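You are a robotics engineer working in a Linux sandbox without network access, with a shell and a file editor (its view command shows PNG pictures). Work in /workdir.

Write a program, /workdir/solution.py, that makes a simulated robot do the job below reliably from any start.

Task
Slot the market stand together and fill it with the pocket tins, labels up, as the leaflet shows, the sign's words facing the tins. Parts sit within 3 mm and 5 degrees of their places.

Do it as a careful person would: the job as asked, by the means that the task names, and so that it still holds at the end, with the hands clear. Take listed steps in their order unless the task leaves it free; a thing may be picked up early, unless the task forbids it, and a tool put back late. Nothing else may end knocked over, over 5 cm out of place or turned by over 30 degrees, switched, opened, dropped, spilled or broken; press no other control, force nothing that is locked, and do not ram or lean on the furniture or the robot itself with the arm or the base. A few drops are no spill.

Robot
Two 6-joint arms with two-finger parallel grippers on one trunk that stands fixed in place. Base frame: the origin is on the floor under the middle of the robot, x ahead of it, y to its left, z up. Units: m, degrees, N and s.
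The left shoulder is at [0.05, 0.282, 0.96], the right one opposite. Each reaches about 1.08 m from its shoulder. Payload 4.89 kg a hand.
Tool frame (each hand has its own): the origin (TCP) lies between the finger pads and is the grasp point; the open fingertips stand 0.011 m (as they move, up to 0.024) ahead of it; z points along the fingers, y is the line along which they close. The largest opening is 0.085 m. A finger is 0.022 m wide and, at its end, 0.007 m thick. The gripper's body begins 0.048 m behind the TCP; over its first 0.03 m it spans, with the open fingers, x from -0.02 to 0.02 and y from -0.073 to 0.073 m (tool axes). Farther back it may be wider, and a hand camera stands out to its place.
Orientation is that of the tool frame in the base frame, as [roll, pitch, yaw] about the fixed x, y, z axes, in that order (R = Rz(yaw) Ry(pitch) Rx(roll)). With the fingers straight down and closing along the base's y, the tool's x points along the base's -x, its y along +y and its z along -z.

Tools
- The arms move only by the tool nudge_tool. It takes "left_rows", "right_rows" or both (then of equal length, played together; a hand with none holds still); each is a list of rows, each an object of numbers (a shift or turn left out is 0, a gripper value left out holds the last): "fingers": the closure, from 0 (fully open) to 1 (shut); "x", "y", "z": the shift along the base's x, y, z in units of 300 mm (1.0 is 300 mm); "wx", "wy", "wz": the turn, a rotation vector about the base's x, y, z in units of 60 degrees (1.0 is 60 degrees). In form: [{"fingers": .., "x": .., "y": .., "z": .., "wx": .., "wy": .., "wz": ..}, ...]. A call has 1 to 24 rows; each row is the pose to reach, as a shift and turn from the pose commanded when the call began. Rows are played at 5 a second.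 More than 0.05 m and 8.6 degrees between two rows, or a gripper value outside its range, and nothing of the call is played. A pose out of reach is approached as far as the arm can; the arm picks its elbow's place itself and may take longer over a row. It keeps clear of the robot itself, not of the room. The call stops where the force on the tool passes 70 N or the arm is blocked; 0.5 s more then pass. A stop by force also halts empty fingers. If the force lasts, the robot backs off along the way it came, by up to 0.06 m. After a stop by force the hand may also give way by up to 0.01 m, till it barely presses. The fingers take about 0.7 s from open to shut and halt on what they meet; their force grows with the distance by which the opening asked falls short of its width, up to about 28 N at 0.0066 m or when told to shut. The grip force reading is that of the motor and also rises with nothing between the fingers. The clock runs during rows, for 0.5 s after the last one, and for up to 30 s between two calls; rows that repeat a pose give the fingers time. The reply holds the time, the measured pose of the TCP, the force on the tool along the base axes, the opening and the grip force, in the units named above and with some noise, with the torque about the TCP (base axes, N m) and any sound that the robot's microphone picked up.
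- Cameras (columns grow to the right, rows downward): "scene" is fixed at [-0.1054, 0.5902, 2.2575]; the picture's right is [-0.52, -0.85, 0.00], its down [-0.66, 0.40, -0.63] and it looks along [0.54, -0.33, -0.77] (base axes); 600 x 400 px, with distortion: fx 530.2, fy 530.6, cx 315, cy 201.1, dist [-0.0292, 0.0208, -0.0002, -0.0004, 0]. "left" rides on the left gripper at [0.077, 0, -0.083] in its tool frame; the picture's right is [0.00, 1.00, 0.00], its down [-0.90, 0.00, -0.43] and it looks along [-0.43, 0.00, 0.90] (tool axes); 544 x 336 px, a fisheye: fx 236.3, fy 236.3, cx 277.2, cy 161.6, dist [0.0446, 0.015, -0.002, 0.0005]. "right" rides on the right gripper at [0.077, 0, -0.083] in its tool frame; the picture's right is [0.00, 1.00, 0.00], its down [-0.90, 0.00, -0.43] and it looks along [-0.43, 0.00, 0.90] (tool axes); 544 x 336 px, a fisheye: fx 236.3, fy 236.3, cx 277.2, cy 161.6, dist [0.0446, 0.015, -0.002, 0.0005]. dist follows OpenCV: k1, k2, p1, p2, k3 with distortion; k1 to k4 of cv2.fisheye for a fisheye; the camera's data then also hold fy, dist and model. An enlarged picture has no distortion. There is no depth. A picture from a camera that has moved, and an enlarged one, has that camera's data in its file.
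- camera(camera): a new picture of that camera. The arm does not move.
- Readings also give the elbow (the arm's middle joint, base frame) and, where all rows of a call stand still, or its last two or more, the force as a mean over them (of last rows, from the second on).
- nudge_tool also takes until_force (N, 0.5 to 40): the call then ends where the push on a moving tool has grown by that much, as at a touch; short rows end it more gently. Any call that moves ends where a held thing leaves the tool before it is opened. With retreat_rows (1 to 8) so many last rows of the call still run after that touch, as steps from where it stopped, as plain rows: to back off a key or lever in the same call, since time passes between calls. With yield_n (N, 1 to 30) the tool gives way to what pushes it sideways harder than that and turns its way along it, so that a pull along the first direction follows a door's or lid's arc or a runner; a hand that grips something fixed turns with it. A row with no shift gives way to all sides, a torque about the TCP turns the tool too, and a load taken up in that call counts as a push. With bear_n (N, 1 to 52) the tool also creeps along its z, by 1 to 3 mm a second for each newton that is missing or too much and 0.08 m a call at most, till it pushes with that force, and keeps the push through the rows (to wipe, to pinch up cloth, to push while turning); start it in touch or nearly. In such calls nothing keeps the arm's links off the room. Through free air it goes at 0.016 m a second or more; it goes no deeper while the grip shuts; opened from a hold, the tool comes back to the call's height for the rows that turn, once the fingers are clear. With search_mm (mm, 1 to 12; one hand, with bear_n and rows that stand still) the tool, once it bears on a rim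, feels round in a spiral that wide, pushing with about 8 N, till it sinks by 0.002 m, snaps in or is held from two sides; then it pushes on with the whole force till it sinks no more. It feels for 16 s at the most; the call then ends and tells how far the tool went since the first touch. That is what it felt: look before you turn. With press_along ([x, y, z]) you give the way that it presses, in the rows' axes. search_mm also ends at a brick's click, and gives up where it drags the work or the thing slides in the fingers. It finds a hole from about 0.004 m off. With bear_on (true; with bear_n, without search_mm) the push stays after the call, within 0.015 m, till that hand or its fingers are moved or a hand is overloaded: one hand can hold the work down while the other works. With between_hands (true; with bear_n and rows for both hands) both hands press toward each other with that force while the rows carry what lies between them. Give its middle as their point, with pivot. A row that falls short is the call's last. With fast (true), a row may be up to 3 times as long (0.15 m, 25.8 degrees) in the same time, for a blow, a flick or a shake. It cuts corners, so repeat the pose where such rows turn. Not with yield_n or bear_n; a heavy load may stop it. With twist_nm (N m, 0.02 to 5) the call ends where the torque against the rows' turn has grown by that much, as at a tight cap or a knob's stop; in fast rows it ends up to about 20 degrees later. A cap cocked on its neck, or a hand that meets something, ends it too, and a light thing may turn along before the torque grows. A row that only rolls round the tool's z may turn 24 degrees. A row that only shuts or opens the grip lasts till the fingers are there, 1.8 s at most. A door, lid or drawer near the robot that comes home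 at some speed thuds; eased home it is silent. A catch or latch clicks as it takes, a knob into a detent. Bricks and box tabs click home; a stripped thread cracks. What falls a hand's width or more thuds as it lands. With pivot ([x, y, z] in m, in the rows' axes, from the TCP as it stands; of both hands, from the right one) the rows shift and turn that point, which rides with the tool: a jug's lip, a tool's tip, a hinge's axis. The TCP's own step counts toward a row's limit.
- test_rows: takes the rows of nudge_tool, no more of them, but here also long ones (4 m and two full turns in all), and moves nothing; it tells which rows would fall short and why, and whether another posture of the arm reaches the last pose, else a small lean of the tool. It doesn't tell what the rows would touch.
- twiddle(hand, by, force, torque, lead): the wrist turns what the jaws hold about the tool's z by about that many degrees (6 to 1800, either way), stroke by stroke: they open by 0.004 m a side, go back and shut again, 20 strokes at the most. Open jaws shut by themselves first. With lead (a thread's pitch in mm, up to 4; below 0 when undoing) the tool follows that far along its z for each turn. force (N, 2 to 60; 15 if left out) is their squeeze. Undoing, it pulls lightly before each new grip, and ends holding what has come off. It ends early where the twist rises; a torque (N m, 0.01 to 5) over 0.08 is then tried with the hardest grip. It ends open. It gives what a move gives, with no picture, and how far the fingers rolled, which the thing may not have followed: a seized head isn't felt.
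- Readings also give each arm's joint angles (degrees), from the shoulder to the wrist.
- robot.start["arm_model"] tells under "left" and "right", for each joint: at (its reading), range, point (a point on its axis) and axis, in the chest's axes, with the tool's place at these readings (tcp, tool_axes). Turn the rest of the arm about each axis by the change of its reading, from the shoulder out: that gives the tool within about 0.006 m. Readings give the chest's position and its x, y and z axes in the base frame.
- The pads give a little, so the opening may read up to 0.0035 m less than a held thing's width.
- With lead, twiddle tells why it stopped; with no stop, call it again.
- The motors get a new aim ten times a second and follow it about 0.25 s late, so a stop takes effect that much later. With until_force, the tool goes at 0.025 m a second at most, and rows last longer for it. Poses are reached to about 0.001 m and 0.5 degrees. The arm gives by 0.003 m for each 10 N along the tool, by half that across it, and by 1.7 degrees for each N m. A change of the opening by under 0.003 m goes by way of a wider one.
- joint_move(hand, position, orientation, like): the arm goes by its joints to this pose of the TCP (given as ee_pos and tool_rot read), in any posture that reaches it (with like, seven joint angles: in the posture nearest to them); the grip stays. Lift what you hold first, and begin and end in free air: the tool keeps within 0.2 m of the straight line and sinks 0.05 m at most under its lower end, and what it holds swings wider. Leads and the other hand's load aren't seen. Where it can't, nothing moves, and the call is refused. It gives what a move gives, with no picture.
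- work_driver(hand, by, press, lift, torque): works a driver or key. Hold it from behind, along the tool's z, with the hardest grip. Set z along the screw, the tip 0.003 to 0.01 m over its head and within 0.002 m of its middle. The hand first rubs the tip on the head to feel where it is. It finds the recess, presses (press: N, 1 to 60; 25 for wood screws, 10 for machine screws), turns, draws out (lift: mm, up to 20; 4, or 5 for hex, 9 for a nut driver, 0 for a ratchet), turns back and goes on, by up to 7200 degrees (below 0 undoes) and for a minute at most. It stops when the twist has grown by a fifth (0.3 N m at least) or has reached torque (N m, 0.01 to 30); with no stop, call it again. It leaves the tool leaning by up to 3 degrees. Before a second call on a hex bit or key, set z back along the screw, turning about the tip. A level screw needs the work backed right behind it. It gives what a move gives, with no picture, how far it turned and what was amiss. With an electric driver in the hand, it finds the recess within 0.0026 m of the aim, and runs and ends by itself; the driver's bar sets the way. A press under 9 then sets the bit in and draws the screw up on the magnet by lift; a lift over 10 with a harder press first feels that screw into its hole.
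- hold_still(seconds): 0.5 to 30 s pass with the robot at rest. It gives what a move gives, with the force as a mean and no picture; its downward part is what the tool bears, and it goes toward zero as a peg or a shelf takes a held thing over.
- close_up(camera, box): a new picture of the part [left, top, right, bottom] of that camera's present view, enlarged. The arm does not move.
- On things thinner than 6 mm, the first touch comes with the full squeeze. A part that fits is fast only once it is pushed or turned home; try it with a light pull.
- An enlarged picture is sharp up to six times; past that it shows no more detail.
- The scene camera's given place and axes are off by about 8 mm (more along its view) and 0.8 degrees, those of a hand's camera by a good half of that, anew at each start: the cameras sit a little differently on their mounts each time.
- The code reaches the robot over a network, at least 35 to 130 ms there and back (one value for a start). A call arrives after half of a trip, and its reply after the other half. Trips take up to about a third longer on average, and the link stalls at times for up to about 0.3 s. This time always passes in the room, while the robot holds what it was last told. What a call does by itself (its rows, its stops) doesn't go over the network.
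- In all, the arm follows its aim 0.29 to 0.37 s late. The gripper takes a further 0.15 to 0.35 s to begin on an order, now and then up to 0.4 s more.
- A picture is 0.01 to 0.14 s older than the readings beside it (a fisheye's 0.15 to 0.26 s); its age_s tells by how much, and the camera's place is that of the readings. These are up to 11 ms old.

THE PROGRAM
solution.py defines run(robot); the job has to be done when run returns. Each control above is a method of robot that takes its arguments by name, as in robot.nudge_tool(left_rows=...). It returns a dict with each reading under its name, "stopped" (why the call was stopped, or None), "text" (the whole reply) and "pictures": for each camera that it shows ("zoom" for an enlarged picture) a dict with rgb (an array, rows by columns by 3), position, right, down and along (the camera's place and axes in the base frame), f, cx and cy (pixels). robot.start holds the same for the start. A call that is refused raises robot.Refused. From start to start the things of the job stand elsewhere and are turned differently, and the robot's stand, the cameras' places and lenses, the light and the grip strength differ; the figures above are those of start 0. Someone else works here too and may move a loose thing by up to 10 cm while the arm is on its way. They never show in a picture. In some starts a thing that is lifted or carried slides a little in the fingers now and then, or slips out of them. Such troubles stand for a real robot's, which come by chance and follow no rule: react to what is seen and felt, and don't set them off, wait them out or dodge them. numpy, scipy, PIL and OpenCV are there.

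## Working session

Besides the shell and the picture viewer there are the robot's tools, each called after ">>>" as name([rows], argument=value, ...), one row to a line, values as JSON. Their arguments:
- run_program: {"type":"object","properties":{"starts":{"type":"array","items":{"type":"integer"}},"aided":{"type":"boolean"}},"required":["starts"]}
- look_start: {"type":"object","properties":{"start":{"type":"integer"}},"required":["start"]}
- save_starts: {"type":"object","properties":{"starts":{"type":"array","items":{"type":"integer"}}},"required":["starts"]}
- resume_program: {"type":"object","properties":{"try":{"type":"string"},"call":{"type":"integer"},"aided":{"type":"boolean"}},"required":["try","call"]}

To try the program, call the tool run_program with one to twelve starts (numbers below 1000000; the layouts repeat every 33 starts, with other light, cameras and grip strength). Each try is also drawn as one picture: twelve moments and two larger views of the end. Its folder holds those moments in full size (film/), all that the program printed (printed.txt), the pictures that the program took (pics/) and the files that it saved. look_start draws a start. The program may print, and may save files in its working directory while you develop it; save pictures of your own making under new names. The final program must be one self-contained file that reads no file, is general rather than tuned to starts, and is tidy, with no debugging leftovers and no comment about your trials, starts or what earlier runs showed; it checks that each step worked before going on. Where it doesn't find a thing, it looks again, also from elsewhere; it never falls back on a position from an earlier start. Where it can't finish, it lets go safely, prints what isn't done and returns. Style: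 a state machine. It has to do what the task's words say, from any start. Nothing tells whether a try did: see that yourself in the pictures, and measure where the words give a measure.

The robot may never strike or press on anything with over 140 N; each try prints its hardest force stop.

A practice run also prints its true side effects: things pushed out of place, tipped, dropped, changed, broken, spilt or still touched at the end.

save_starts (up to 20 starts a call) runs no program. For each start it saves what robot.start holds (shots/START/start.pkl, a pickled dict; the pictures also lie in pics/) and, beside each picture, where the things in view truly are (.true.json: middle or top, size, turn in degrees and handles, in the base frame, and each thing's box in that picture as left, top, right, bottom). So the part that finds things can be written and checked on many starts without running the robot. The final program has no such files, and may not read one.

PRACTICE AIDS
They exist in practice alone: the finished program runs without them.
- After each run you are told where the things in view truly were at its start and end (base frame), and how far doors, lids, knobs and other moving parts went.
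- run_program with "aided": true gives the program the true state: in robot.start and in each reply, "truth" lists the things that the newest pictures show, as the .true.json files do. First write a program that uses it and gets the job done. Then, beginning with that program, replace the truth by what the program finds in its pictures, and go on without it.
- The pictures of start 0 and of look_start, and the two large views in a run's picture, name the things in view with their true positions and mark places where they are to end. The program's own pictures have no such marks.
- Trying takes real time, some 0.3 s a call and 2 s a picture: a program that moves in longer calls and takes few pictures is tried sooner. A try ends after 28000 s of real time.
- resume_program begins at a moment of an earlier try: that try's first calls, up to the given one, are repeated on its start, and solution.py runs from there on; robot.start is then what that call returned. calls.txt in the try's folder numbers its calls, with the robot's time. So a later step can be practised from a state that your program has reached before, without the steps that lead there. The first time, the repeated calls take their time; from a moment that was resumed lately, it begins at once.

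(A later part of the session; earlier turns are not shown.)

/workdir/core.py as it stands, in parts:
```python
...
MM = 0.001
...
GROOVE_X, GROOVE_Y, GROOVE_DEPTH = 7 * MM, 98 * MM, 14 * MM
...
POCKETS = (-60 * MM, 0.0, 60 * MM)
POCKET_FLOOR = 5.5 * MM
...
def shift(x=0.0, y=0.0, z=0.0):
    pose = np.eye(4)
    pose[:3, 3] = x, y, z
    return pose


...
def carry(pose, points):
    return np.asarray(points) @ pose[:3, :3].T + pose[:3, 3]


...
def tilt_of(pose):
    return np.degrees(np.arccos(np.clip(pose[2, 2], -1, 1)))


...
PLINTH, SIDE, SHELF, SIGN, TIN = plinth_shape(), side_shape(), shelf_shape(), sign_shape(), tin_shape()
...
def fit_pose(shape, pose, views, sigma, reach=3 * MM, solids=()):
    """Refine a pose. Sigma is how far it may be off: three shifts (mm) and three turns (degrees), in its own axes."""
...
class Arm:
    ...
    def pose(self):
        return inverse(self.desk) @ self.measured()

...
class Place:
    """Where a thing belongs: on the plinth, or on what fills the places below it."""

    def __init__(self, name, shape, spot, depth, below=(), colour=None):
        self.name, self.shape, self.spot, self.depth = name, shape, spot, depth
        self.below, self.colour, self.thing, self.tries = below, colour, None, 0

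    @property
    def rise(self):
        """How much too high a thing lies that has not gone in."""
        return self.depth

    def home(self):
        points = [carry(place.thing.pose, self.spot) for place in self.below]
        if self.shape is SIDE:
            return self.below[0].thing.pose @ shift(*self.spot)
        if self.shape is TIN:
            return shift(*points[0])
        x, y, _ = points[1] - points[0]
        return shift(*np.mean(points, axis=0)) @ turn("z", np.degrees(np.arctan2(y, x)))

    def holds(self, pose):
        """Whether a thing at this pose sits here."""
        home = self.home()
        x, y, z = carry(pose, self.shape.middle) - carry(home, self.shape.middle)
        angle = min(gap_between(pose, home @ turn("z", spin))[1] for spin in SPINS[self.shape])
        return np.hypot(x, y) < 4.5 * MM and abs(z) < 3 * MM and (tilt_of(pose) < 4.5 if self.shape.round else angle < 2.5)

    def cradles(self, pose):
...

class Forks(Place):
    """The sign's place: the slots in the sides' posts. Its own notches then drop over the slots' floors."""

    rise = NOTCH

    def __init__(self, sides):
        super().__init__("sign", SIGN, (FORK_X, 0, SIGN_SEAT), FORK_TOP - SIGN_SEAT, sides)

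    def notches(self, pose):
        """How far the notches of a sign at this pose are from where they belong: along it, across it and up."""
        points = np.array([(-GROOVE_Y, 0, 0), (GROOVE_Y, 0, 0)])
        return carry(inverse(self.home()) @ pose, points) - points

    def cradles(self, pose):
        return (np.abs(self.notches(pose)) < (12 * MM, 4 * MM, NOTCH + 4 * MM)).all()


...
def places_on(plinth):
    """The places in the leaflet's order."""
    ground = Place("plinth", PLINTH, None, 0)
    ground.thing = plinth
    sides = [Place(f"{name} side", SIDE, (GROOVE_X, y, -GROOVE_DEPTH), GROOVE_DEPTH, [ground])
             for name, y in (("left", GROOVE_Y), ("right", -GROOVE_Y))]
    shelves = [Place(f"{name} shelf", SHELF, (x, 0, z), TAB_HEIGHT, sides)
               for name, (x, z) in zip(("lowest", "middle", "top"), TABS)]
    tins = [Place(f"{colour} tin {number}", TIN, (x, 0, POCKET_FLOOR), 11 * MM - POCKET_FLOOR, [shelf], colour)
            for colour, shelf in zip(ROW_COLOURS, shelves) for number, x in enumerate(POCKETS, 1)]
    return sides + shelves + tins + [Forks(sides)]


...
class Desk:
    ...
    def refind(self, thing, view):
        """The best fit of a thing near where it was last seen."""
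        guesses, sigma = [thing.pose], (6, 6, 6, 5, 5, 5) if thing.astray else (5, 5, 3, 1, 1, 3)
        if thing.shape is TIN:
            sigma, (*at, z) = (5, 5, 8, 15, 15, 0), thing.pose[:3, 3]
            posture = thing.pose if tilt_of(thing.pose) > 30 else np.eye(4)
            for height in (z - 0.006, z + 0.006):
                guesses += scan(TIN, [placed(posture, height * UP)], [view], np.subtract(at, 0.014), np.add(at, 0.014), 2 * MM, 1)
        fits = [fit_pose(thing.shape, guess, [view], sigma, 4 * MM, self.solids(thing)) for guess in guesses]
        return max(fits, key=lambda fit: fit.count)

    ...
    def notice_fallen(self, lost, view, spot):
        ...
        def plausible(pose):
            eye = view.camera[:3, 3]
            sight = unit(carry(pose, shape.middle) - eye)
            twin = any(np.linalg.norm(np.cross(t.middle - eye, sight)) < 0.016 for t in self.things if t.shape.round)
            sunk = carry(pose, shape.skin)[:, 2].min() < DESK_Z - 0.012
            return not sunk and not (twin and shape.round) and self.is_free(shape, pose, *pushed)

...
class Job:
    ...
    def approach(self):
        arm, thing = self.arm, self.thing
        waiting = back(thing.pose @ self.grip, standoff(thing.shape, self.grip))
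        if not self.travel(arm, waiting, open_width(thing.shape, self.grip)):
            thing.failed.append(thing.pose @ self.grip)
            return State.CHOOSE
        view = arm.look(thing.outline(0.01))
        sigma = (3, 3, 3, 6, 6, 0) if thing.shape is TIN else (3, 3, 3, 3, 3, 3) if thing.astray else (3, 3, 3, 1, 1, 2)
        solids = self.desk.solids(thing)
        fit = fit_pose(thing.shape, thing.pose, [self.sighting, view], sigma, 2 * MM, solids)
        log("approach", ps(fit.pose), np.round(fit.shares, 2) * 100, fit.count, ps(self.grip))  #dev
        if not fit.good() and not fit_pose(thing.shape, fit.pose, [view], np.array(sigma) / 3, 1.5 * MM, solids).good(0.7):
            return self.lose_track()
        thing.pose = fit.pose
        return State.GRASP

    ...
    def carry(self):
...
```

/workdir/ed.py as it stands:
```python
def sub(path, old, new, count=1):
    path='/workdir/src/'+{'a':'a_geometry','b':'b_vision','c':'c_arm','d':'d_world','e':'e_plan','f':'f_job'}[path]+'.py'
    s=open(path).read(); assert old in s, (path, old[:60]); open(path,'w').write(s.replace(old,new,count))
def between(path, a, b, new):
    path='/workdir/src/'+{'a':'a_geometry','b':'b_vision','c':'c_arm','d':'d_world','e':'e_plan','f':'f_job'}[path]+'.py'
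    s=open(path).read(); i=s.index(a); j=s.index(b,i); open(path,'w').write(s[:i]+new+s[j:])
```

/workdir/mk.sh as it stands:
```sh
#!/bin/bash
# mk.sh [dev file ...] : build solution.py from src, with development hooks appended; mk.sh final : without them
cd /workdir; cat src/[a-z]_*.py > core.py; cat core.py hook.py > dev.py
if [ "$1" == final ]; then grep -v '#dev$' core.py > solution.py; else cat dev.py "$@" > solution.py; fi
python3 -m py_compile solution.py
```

```bash
cd /workdir && sed -n 331,640p src/f_job.py
```

```text
        view, tip = arm.look(thing.outline(0.03)), shift(z=fingertip(arm.opening) - 4 * MM)
        guesses = [arm.pose @ tip @ turn("y", swivel) @ inverse(self.grip @ tip) for swivel in range(-60, 61, 3)]
        fit = max((fit_pose(thing.shape, guess, [view], (2, 2, 2, 2, 2, 2), 3 * MM) for guess in guesses),
                  key=lambda fit: fit.merit)
        log("swivel", ps(inverse(thing.pose) @ fit.pose), "%.2f" % fit.support, fit.count)  #dev
        if thing.shape.round or not fit.good(0.65):
            return 0
        angle = gap_between(fit.pose, thing.pose)[1]
        thing.pose, self.grip = fit.pose, inverse(fit.pose) @ arm.pose
        return angle

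    def offer(self):
        giver, taker = self.arm, self.other(self.arm)
        for attempt in range(3):
            if not self.grasps_it():
                return State.RECOVER
            if self.refit_swivel() < 3 and attempt:
                return State.TAKE_OVER
            options = itertools.islice(meetings(giver, taker, self.place, self.grip, self.fixed()), 8 * self.looks - 8, 60)
            reached = (take for _, pose, take in options if self.travel(giver, pose @ self.grip))
            self.take = next(reached, None)
            log("offer", self.take is not None and (ps(giver.pose), ps(self.take)))  #dev
            if self.take is None:
                break
        return self.put_back()

    def take_over(self):
        giver, taker, thing, held = self.arm, self.other(self.arm), self.thing, self.grip
        waiting = back(thing.pose @ self.take, standoff(thing.shape, self.take))
        if not self.travel(taker, waiting, open_width(thing.shape, self.take)):
            return self.put_back()
        view = taker.look(thing.outline(0.01))
        fit = fit_pose(thing.shape, thing.pose, [view], (2, 2, 2, 1, 1, 1), 3.5 * MM, giver.solids[:1])
        log("take over", ps(inverse(thing.pose) @ fit.pose), "%.2f" % fit.support, fit.count)  #dev
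        grip = self.close_on(taker, fit.pose if fit.good() else thing.pose, self.take)
        if grip is None:
            return State.CARRY
        self.arm, self.grip, self.origin, self.looks = taker, grip, thing.first_pose, 0
        self.withdraw(giver, held, PLAY[thing.shape])
        thing.pose = taker.pose @ inverse(grip)
        return State.CARRY

    # Putting it in its place.

    def over_place(self, height, aside=(0, 0)):
        """The tool's pose that holds the thing this high over its place."""
        return self.place.home() @ self.seat_pose @ shift(*aside, height) @ self.grip

    def put_back(self):
        if isinstance(self.place, Rest):
            return State.FINISH
        self.thing.failed.append(self.origin @ self.grip)
        self.place, self.looks = Rest(self.thing.shape, self.origin), 0
        return State.CARRY

    def carry(self):
        arm, place = self.arm, self.place
        if not self.grasps_it():
            return State.RECOVER
        self.park(self.other(arm))
        cost, seat = best_put(arm, place, self.grip, self.fixed(), -2.5 * MM)
        if cost == np.inf and tilt_of(self.origin) > 30 and not isinstance(place, Rest) and self.looks < 3:
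            self.looks += 1
            return State.OFFER
        if isinstance(place, Forks):
            seat = seat @ shift(x=-np.copysign(ASIDE, arm.outward(seat[:3, 3]) @ seat[:3, 0]))
        self.seat_pose, self.misses = inverse(place.home()) @ seat, []
        log("carry", place.name, round(cost, 1), ps(self.seat_pose))  #dev
        heights = place.depth + HOVER + np.array([0] if place.shape is TIN else [0.012, 0])
        if (cost < np.inf or isinstance(place, Rest)) and any(self.travel(arm, self.over_place(h)) for h in heights):
            return State.ALIGN
        return self.put_back()

    def second_view(self):
        """The other hand's view of the held thing and its place, as a list of one or none."""
        other, middle, view = self.other(self.arm), self.thing.middle - 0.025 * UP, None
        across = wrap(2 * (heading_of(self.thing.pose) + 90 - other.bearing(middle))) / 2
        for distance in (0.42, 0.55):
            with contextlib.suppress(Halted):  # the robot keeps its arms apart by a measure of its own
                view = view or self.view(other, middle, np.clip(0.6 * across, -40, 40), 25, distance, 0.17)
        self.park(other)
        if view is None:
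            return []
        view.blockers = self.arm.solids
        if not register(view, self.desk.stand, self.desk.solids(), 0.004 if other.calibrated else 0.02):
            return []
        register(view, [below.thing for below in self.place.below], self.desk.solids(), 0.002)
        return [view]

    def refit_grip(self, view):
        """Find how the thing lies between the pads, if it shows; its own hand sees a side or the sign only edge on."""
        arm, thing = self.arm, self.thing
        solids, known = self.desk.solids(thing), arm.pad_offset is not None
        fit = None if thing.shape in (SIDE, SIGN) else find_in_hand(thing.shape, self.grip, [view], solids, known)
        if not fit or (thing.shape is SHELF and fit.support < 0.78):
            fit = find_in_hand(thing.shape, self.grip, [view, *self.second_view()], solids, known)
        distance, angle = gap_between(fit.pose, view.tool @ inverse(self.grip))
        log("in hand", ps(self.grip @ inverse(view.tool) @ fit.pose), np.round(fit.shares, 2) * 100, fit.count, "pad", arm.name, "%.1f" % (1e3 * (inverse(view.tool) @ fit.pose)[1, 3]))  #dev
        if not fit.good(0.5, 20) or max(fit.shares) < 0.65:
            return False
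        arm.pad_offset = (inverse(view.tool) @ fit.pose)[1, 3]
        if thing.shape is TIN and distance < 3 * MM and angle < 5:
            self.grip = centred(TIN, self.grip, arm.pad_offset)
        else:
            self.grip, thing.pose = inverse(fit.pose) @ view.tool, fit.pose
        return True

    def refit_supports(self, views):
        """Find where the things under the place now are; tells whether the views bear them out."""
        found = not self.place.below
        for support in (below.thing for below in self.place.below):
            sigma = (1, 1, 0, 0.4, 0, 0.2) if support.shape is SIDE else (1, 1, 0, 0, 0, 0.3)
            fit = fit_pose(support.shape, support.pose, views, sigma, 2 * MM, self.desk.solids(support))
            log("  support", ps(inverse(support.pose) @ fit.pose), np.round(fit.shares, 2) * 100, fit.count)  #dev
            if fit.good():
                support.pose = fit.pose
            found |= fit.good() or support is not self.desk.plinth
        return found

    def align(self):
        """Look at the thing over its place, and bring it straight above."""
        arm, thing, place = self.arm, self.thing, self.place
        if not self.grasps_it():
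            return State.RECOVER
        self.looks += 1
        if self.looks > 9 or (len(self.misses) > 2 * PECKS and not isinstance(place, Rest)):
            return self.put_back()
        if isinstance(place, Forks):  # to look past the sign at the slots
            arm.follow([shift(x=-0.035) @ self.over_place(place.depth + HOVER)], length=0.012)
        thing.pose, before = arm.pose @ inverse(self.grip), self.over_place(0)
        view = arm.look(np.vstack([thing.outline(0.03), carry(place.home(), thing.shape.skin)]))
        if not self.refit_supports([view]) and self.looks == 1 and self.follow_stand(arm):
            return State.CARRY
        self.refit_grip(view)
        distance, angle = gap_between(before, self.over_place(0))
        if distance > 8 * MM or angle > 6:
            return State.CARRY
        arm.settle(self.over_place(place.depth + HOVER / 2))
        return State.SEAT

    def offset(self):
        """Where the held thing is, in its own axes: across its place, and how high over it."""
        return (self.arm.pose - self.over_place(0))[:3, 3] @ (self.place.home() @ self.seat_pose)[:3, :3]

    def raised(self, height):
        """The arm's present aim, moved along the way in which the thing enters."""
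        return shift(*height * (self.place.home() @ self.seat_pose)[:3, 2]) @ self.arm.target

    def lower(self, force, **options):
        """Lower the thing till it meets this force; tells whether it is then in its place."""
        self.arm.feel(self.raised(-self.offset()[2] - 3 * MM), force, 1.5 * MM, **options)
        log("peck", self.offset() * 1e3, np.degrees(rotation_between(self.over_place(0), self.arm.pose)), self.arm.force)  #dev
        return self.offset()[2] < (4 * MM if self.place.shape is TIN else 3 * MM)

    def insert(self):
        """Lower the thing, harder once it has entered; tells whether it can then be let go."""
        arm, thing, place = self.arm, self.thing, self.place
        if thing.shape is SIDE:
            return self.lower(10, yield_n=2)
        if not isinstance(place, Forks):
            return self.lower(4) or (self.offset()[2] < place.depth - 4 * MM and self.lower(8))
        standing = place.depth - 7 * MM  # a leaning sign wedges before it is down, and rights itself when let go
        self.lower(4)
        if standing < self.offset()[2] < place.depth - 2.5 * MM:
            self.lower(7)
        if self.offset()[2] > standing or not self.grasps_it():
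            return False
        thing.pose = arm.pose @ inverse(self.grip)
        seen = self.refit_grip(arm.look(thing.outline(0.03)))  # an end that is held up swivels the sign unfelt
        log("ends", place.notches(thing.pose)[:, 2] * 1e3, seen)  #dev
        return seen and place.notches(thing.pose)[:, 2].max() < standing

    def seat(self):
        """Lower the thing into its place; if it stops short, try a little beside."""
        arm, place = self.arm, self.place
        for _ in range(PECKS):
            if self.misses:
                arm.creep(self.over_place(place.depth + 3 * MM, next_aim(self.misses, SLACK[place.shape])))
            seated = self.insert()
            if not self.grasps_it():
                return State.RECOVER
            if seated:
                return State.RELEASE
            self.misses.append(self.offset()[:2])
            on_rim = abs(self.offset()[2] - place.depth) < 3 * MM
            if on_rim and place.shape in (TIN, SHELF) and (len(self.misses) >= 2 * PECKS or isinstance(place, Rest)):
                return State.RELEASE  # it lies steady where it is, and can be taken up again
            arm.follow([self.raised(max(place.depth - self.offset()[2], 0) + 3 * MM)], length=0.008)
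            if not on_rim:
                break  # it may have swivelled or slid in the fingers
        arm.follow([self.raised(HOVER / 2)], length=0.008)
        return State.ALIGN

    def release(self):
        self.thing.pose = self.arm.pose @ inverse(self.grip)
        self.withdraw(self.arm, self.grip, RELEASE_PLAY)
        return State.CHOOSE if isinstance(self.place, Rest) else State.VERIFY

    def slide(self):
        """Push the sign along by its end till its notches drop over the sides, which lean along a little."""
        sign, solids = self.thing, self.fixed(self.thing)
        along = self.place.notches(sign.pose)[:, 0].mean()
        end = np.copysign(1, along)
        cost, tool, arm = min(((*best_push(arm, sign, end, solids), arm) for arm in self.arms if arm.calibrated),
                              key=lambda option: option[0])
        outward, self.arm = end * sign.pose[:3, 0], arm
        log("slide", arm.name, "%.1f" % cost, self.place.notches(sign.pose).ravel() * 1e3, ps(inverse(sign.pose) @ tool))  #dev
        beside = shift(*0.012 * outward) @ tool
        self.park(self.other(arm))
        if cost == np.inf or not self.travel(arm, back(beside, 0.05), 0):
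            return self.lose_track()
        arm.settle(beside)
        arm.settle(shift(*2 * MM * outward) @ tool)
        stopped = arm.feel(shift(*-(abs(along) + 5 * MM) * outward - 8 * MM * UP) @ tool, 2.5, 0.8 * MM)
        log("pushed", stopped, carry(inverse(sign.pose), arm.pose[:3, 3]) * 1e3, arm.force)  #dev
        arm.follow([beside, back(beside, 0.05)], length=0.008)
        return State.VERIFY

    def verify(self):
        arm, thing, place = self.arm, self.thing, self.place
        small, solids = thing.shape is TIN, self.desk.solids(thing)
        upright = place.home() @ turn("z", heading_of(self.seat_pose))
        guesses = [upright, placed(upright, thing.pose[:3, 3])]
        guesses += [shift(z=place.rise / 2) @ upright @ turn("y", roll) for roll in (-4, 4)] + [shift(z=place.rise) @ upright]
        views = [arm.look(thing.outline(0.02))]
        for swing in (None, 0, 50, -50) if small else (0, 50, -50):
            view = swing is not None and self.view(arm, thing.middle, swing, 15, *((0.19, 0.05) if small else (0.3, 0.14)))
            views = views[-1:] + [view] if view else views
            if thing.shape is SIGN:
                self.refit_supports(views)
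            fits = [fit_pose(thing.shape, guess, views, (3, 3, 3, 5, 5, 0 if small else 2), 4 * MM, solids) for guess in guesses]
            fit = max(fits, key=lambda fit: fit.count)
            pose = faced(fit.pose, views[-1], solids) if thing.shape is SIGN else fit.pose
            log("verify", ps(inverse(place.home()) @ pose), np.round(fit.shares, 2) * 100, fit.count)  #dev
            if fit.good(0.5) and place.holds(pose):
                thing.pose = pose
                place.fill(thing)
                return State.CHOOSE
            if fit.good() and place.cradles(pose):
                break
        if not fit.good(0.5):
            return self.lose_track()
        thing.pose = pose
        return State.CHOOSE

    # When things go wrong, and the end.

    def recover(self):
        """After a move was stopped or a thing was lost: back off, and see what the hand still holds."""
        arm, self.halted = self.halted, None
        self.halts += 1
        if self.holding and not self.grasps_it():
            self.thing.pose, self.holding = self.arm.pose @ inverse(self.grip), False
            self.arm.play(steps(self.arm.target, back(self.arm.target, standoff(self.thing.shape, self.grip)), 0.015))
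            return self.lose_track()
        if self.halts > MOST_HALTS:
            return State.FINISH
        if arm:
            arm.play(steps(arm.target, shift(z=0.03) @ arm.target, 0.01))
        if not self.desk.surveyed:
            return State.CALIBRATE
        return State.CARRY if self.holding else State.CHOOSE

    def review(self):
        """Look the whole stand over once more."""
        point = carry(self.desk.plinth.pose, (0, 0, 0.07))
        views = [view for view in (self.view(self.arm, point, swing, 20, 0.33, 0.17) for swing in (-20, 20)) if view]
        views = [view for view in views if register(view, self.desk.stand, self.desk.solids(), 0.004)]
        doubted = []
        for place in self.desk.places:
            thing = place.thing
            sigma = (2, 2, 2, 3, 3, 0 if thing.shape is TIN else 1)
            fit = fit_pose(thing.shape, thing.pose, views, sigma, 2 * MM, self.desk.solids(thing))
            log("review", place.name, ps(inverse(place.home()) @ fit.pose), np.round(fit.shares, 2) * 100, fit.count, place.holds(fit.pose), level=2 - (fit.support < 0.6 or not place.holds(fit.pose)))  #dev
            if fit.shares and (max(fit.shares) < 0.45 or not place.holds(fit.pose)):
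                doubted.append(place)
        self.doubted = [place for place in doubted if place.shape in (SIDE, SHELF)]
        for place in doubted:
            if place not in self.doubted:
                place.empty()
        return State.FINISH if doubted == self.doubted else State.CHOOSE

    def finish(self):
        """Set down whatever is still held, clear the hands, and tell what isn't done."""
        if self.holding:
            lowest = carry(self.arm.target @ inverse(self.grip), self.thing.shape.skin)[:, 2].min()
            self.arm.feel(shift(z=DESK_Z - lowest) @ self.arm.target, 4, 0.005)
            self.thing.pose = self.arm.pose @ inverse(self.grip)
            with contextlib.suppress(Halted):
                self.withdraw(self.arm, self.grip, RELEASE_PLAY)
        for arm in self.arms:
            with contextlib.suppress(Halted):
                self.park(arm)
        undone = [place.name for place in self.desk.places if not place.thing or place in self.doubted]
        print("Not done: " + ", ".join(undone) if undone else "The stand is assembled and filled.")
        return State.DONE


def run(robot):
    job = Job(robot)
    while job.state is not State.DONE:
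        job.step()
```

```bash
cd /workdir && cat > _e.py <<'EOF'
from ed import *
# 1. pockets are not tins
sub('d','''            twin = any(np.linalg.norm(np.cross(t.middle - eye, sight)) < 0.016 for t in self.things if t.shape.round)
''','''            rounds = [thing.middle for thing in self.things if thing.shape.round]
            if tilt_of(pose) > 60:  # an empty pocket looks like a tin's bottom
                rounds += [carry(t.pose, (x, 0, POCKET_FLOOR)) for t in self.things if t.shape is SHELF for x in POCKETS]
            twin = any(np.linalg.norm(np.cross(middle - eye, sight)) < 0.016 for middle in rounds)
''')
# 2. astray parts
sub('d','''        guesses, sigma = [thing.pose], (6, 6, 6, 5, 5, 5) if thing.astray else (5, 5, 3, 1, 1, 3)
        if thing.shape is TIN:
            sigma, (*at, z) = (5, 5, 8, 15, 15, 0), thing.pose[:3, 3]
''','''        guesses = [thing.pose]
        sigma, reach = ((6, 6, 6, 5, 5, 5), 8 * MM) if thing.astray else ((5, 5, 3, 1, 1, 3), 4 * MM)
        if thing.shape is TIN:
            sigma, reach, (*at, z) = (5, 5, 8, 15, 15, 0), 4 * MM, thing.pose[:3, 3]
''')
sub('d','''        fits = [fit_pose(thing.shape, guess, [view], sigma, 4 * MM, self.solids(thing)) for guess in guesses]
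        return max''','''        fits = [fit_pose(thing.shape, guess, [view], sigma, reach, self.solids(thing)) for guess in guesses]
        return max''')
sub('f','''        sigma = (3, 3, 3, 6, 6, 0) if thing.shape is TIN else (3, 3, 3, 3, 3, 3) if thing.astray else (3, 3, 3, 1, 1, 2)
        solids = self.desk.solids(thing)
        fit = fit_pose(thing.shape, thing.pose, [self.sighting, view], sigma, 2 * MM, solids)
''','''        sigma, reach = ((3, 3, 3, 3, 3, 3), 5 * MM) if thing.astray else ((3, 3, 3, 1, 1, 2), 2 * MM)
        if thing.shape is TIN:
            sigma, reach = (3, 3, 3, 6, 6, 0), 2 * MM
        solids = self.desk.solids(thing)
        fit = fit_pose(thing.shape, thing.pose, [self.sighting, view], sigma, reach, solids)
''')
# 3. grooves
sub('d','''    """Where a thing belongs: on the plinth, or on what fills the places below it."""

''','''    """Where a thing belongs: on the plinth, or on what fills the places below it."""

    headroom = 3 * MM  # how far from its height a thing may be seen that sits here

''')
sub('d','''        if self.shape is SIDE:
            return self.below[0].thing.pose @ shift(*self.spot)
''','')
sub('d','''        return np.hypot(x, y) < 4.5 * MM and abs(z) < 3 * MM and (tilt_of(pose) < 4.5 if self.shape.round else angle < 2.5)
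''','''        straight = tilt_of(pose) < 4.5 if self.shape.round else angle < 2.5
        return np.hypot(x, y) < 4.5 * MM and abs(z) < self.headroom and straight
''')
sub('d','''class Forks(Place):''','''class Groove(Place):
    """A side's place, in which it has so little play that the plinth tells best where it stands."""

    headroom = 5 * MM

    def __init__(self, name, y, ground):
        super().__init__(f"{name} side", SIDE, (GROOVE_X, y, -GROOVE_DEPTH), GROOVE_DEPTH, [ground])

    def home(self):
        return self.below[0].thing.pose @ shift(*self.spot)

    def fill(self, thing):
        thing.pose = self.home()
        super().fill(thing)


class Forks(Place):''')
sub('d','''    sides = [Place(f"{name} side", SIDE, (GROOVE_X, y, -GROOVE_DEPTH), GROOVE_DEPTH, [ground])
             for name, y in (("left", GROOVE_Y), ("right", -GROOVE_Y))]
''','''    sides = [Groove("left", GROOVE_Y, ground), Groove("right", -GROOVE_Y, ground)]
''')
EOF
python3 _e.py && ./mk.sh && cat hook.py | head -80 && cat sm.py
```

```text
# ======== development hooks
import pickle, time, sys, os, base64, zlib
np.set_printoptions(precision=1, suppress=True, linewidth=220)
LOG = []; VERBOSE = 0; CALLS = []; SNAPS = []
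def ps(T): return '%s %s' % ((T[:3, 3] * 1e3).round(1), Rotation.from_matrix(T[:3, :3]).as_euler('xyz', degrees=True).round(1))
def log(*a, level=1):
    t = next((c[2]['time_s'] for c in CALLS[::-1] if 'time_s' in c[2]), 0)
    line = '%d %.0fs ' % (len(CALLS) - 1, t) + ' '.join(str(x) for x in a)
    LOG.append((level, line))
    if level <= VERBOSE: print(line)
def slim(r):
    r = dict(r)
    if 'pictures' in r: r['pictures'] = {k: {a: b for a, b in p.items() if a != 'rgb'} for k, p in r['pictures'].items()}
    return r
class Recorder:
    def __init__(s, robot): s.r = robot; s.start = robot.start; s.Refused = robot.Refused; CALLS.append(('start', {}, slim(robot.start)))
    def __getattr__(s, name):
        def call(**k):
            r = getattr(s.r, name)(**k); CALLS.append((name, k, slim(r)))
            if r.get('stopped'): log('stopped:', r['stopped'], level=2)
            if 'heard' in r.get('text', ''): log('SOUND', [l for l in r['text'].split('\n') if 'heard' in l], level=1)
            return r
        return call
def snapshot(job):
    r = job.robot; job.robot = None
    for a in job.arms: a.robot = None
    class P(pickle.Pickler):
        def persistent_id(s, o):
            if isinstance(o, Shape): return ('shape', o.name)
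            if isinstance(o, State): return ('state', o.name)
            if isinstance(o, type) and o.__name__ in globals() and globals()[o.__name__] is o and o.__module__ == Job.__module__: return ('class', o.__name__)
        def reducer_override(s, o):
            if isinstance(o, View): return (int, ())
            return NotImplemented
    import io; f = io.BytesIO(); P(f, 2).dump(job)
    job.robot = r
    for a in job.arms: a.robot = r
    return f.getvalue()
def restore(data, robot):
    class U(pickle.Unpickler):
        def persistent_load(s, i):
            if i[0] == 'shape': return next(v for v in globals().values() if isinstance(v, Shape) and v.name == i[1])
            return State[i[1]] if i[0] == 'state' else globals()[i[1]]
    import io; job = U(io.BytesIO(data)).load(); job.robot = robot
    for a in job.arms: a.robot = robot; a.__dict__.setdefault('pad_offset', None)  # DEFAULTS
    for t in job.desk.things + [job.thing] * bool(job.thing): t.__dict__.setdefault('failed', [])
    return job
RESUME = None
def experiment(job): pass
def run(robot):
    robot = Recorder(robot); t0 = time.process_time()
    try:
        job = restore(zlib.decompress(base64.b64decode(RESUME)), robot) if RESUME else Job(robot)
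        globals()['JOB'] = job
        while job.state is not State.DONE:
            try: SNAPS.append((len(CALLS) - 1, job.state.name, snapshot(job)))
            except Exception as e: log('no snapshot', repr(e), level=0)
            log('==', job.state.name, level=1)
            job.step()
        SNAPS.append((len(CALLS) - 1, job.state.name, snapshot(job)))
        experiment(job)
    finally:
        log('cpu %.0f s' % (time.process_time() - t0), level=0)
        if getattr(robot.r, 'offline', 0) is not True:
            pickle.dump(dict(calls=CALLS, snaps=SNAPS, resume=RESUME), open('record.pkl', 'wb'))
            open('log.txt', 'w').write('\n'.join('%d|%s' % l for l in LOG) + '\n')
# sm.py RUNPREFIX : one-line summaries and anything unusual in the logs
import sys,glob,re
for d in sorted(glob.glob('/workdir/runs/%s*'%sys.argv[1])):
    try: L=[l[2:] for l in open(d+'/log.txt').read().split('\n') if l[:1] in '01' and l]
    except Exception as e: print(d,'no log'); continue
    st=[l.split('== ')[1] for l in L if ' == ' in l]
    pecks=[]; 
    for l in L:
        if ' carry ' in l: pecks.append(0)
        if ' peck ' in l: pecks[-1]+=1
    print(d.split('/')[-1],'pecks',''.join(str(p) if p<10 else '(%d)'%p for p in pecks),{k:st.count(k) for k in('SEARCH','RECOVER','CHOOSE','ALIGN','REVIEW') if st.count(k)!={'CHOOSE':16,'ALIGN':15,'REVIEW':1}.get(k,0)},L[-1])
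    for l in L:
        odd=any(k in l for k in('HALTED','SOUND','review','cost inf'))
        m=re.search(r'in hand \[([^\]]*)\] \[([^\]]*)\]',l)
        if m and (max(abs(float(x)) for x in m[1].split())>2.5 or max(abs(float(x)) for x in m[2].split())>2.5): odd=True
        m=re.search(r'(inspect|approach) .*\] \[[^\]]*\]\W+(?:np.float64\()?([0-9.]+)',l)
        if m and m[1]=='inspect' and float(m[2])<.6: odd=True
        if 'inspect None' in l or 'inspect False' in l or (' grasp ' in l and 'None' not in l): odd=True
        if odd: print('    ',re.sub(r' +',' ',l.replace('np.float64','').replace('np.int64',''))[:170])
```

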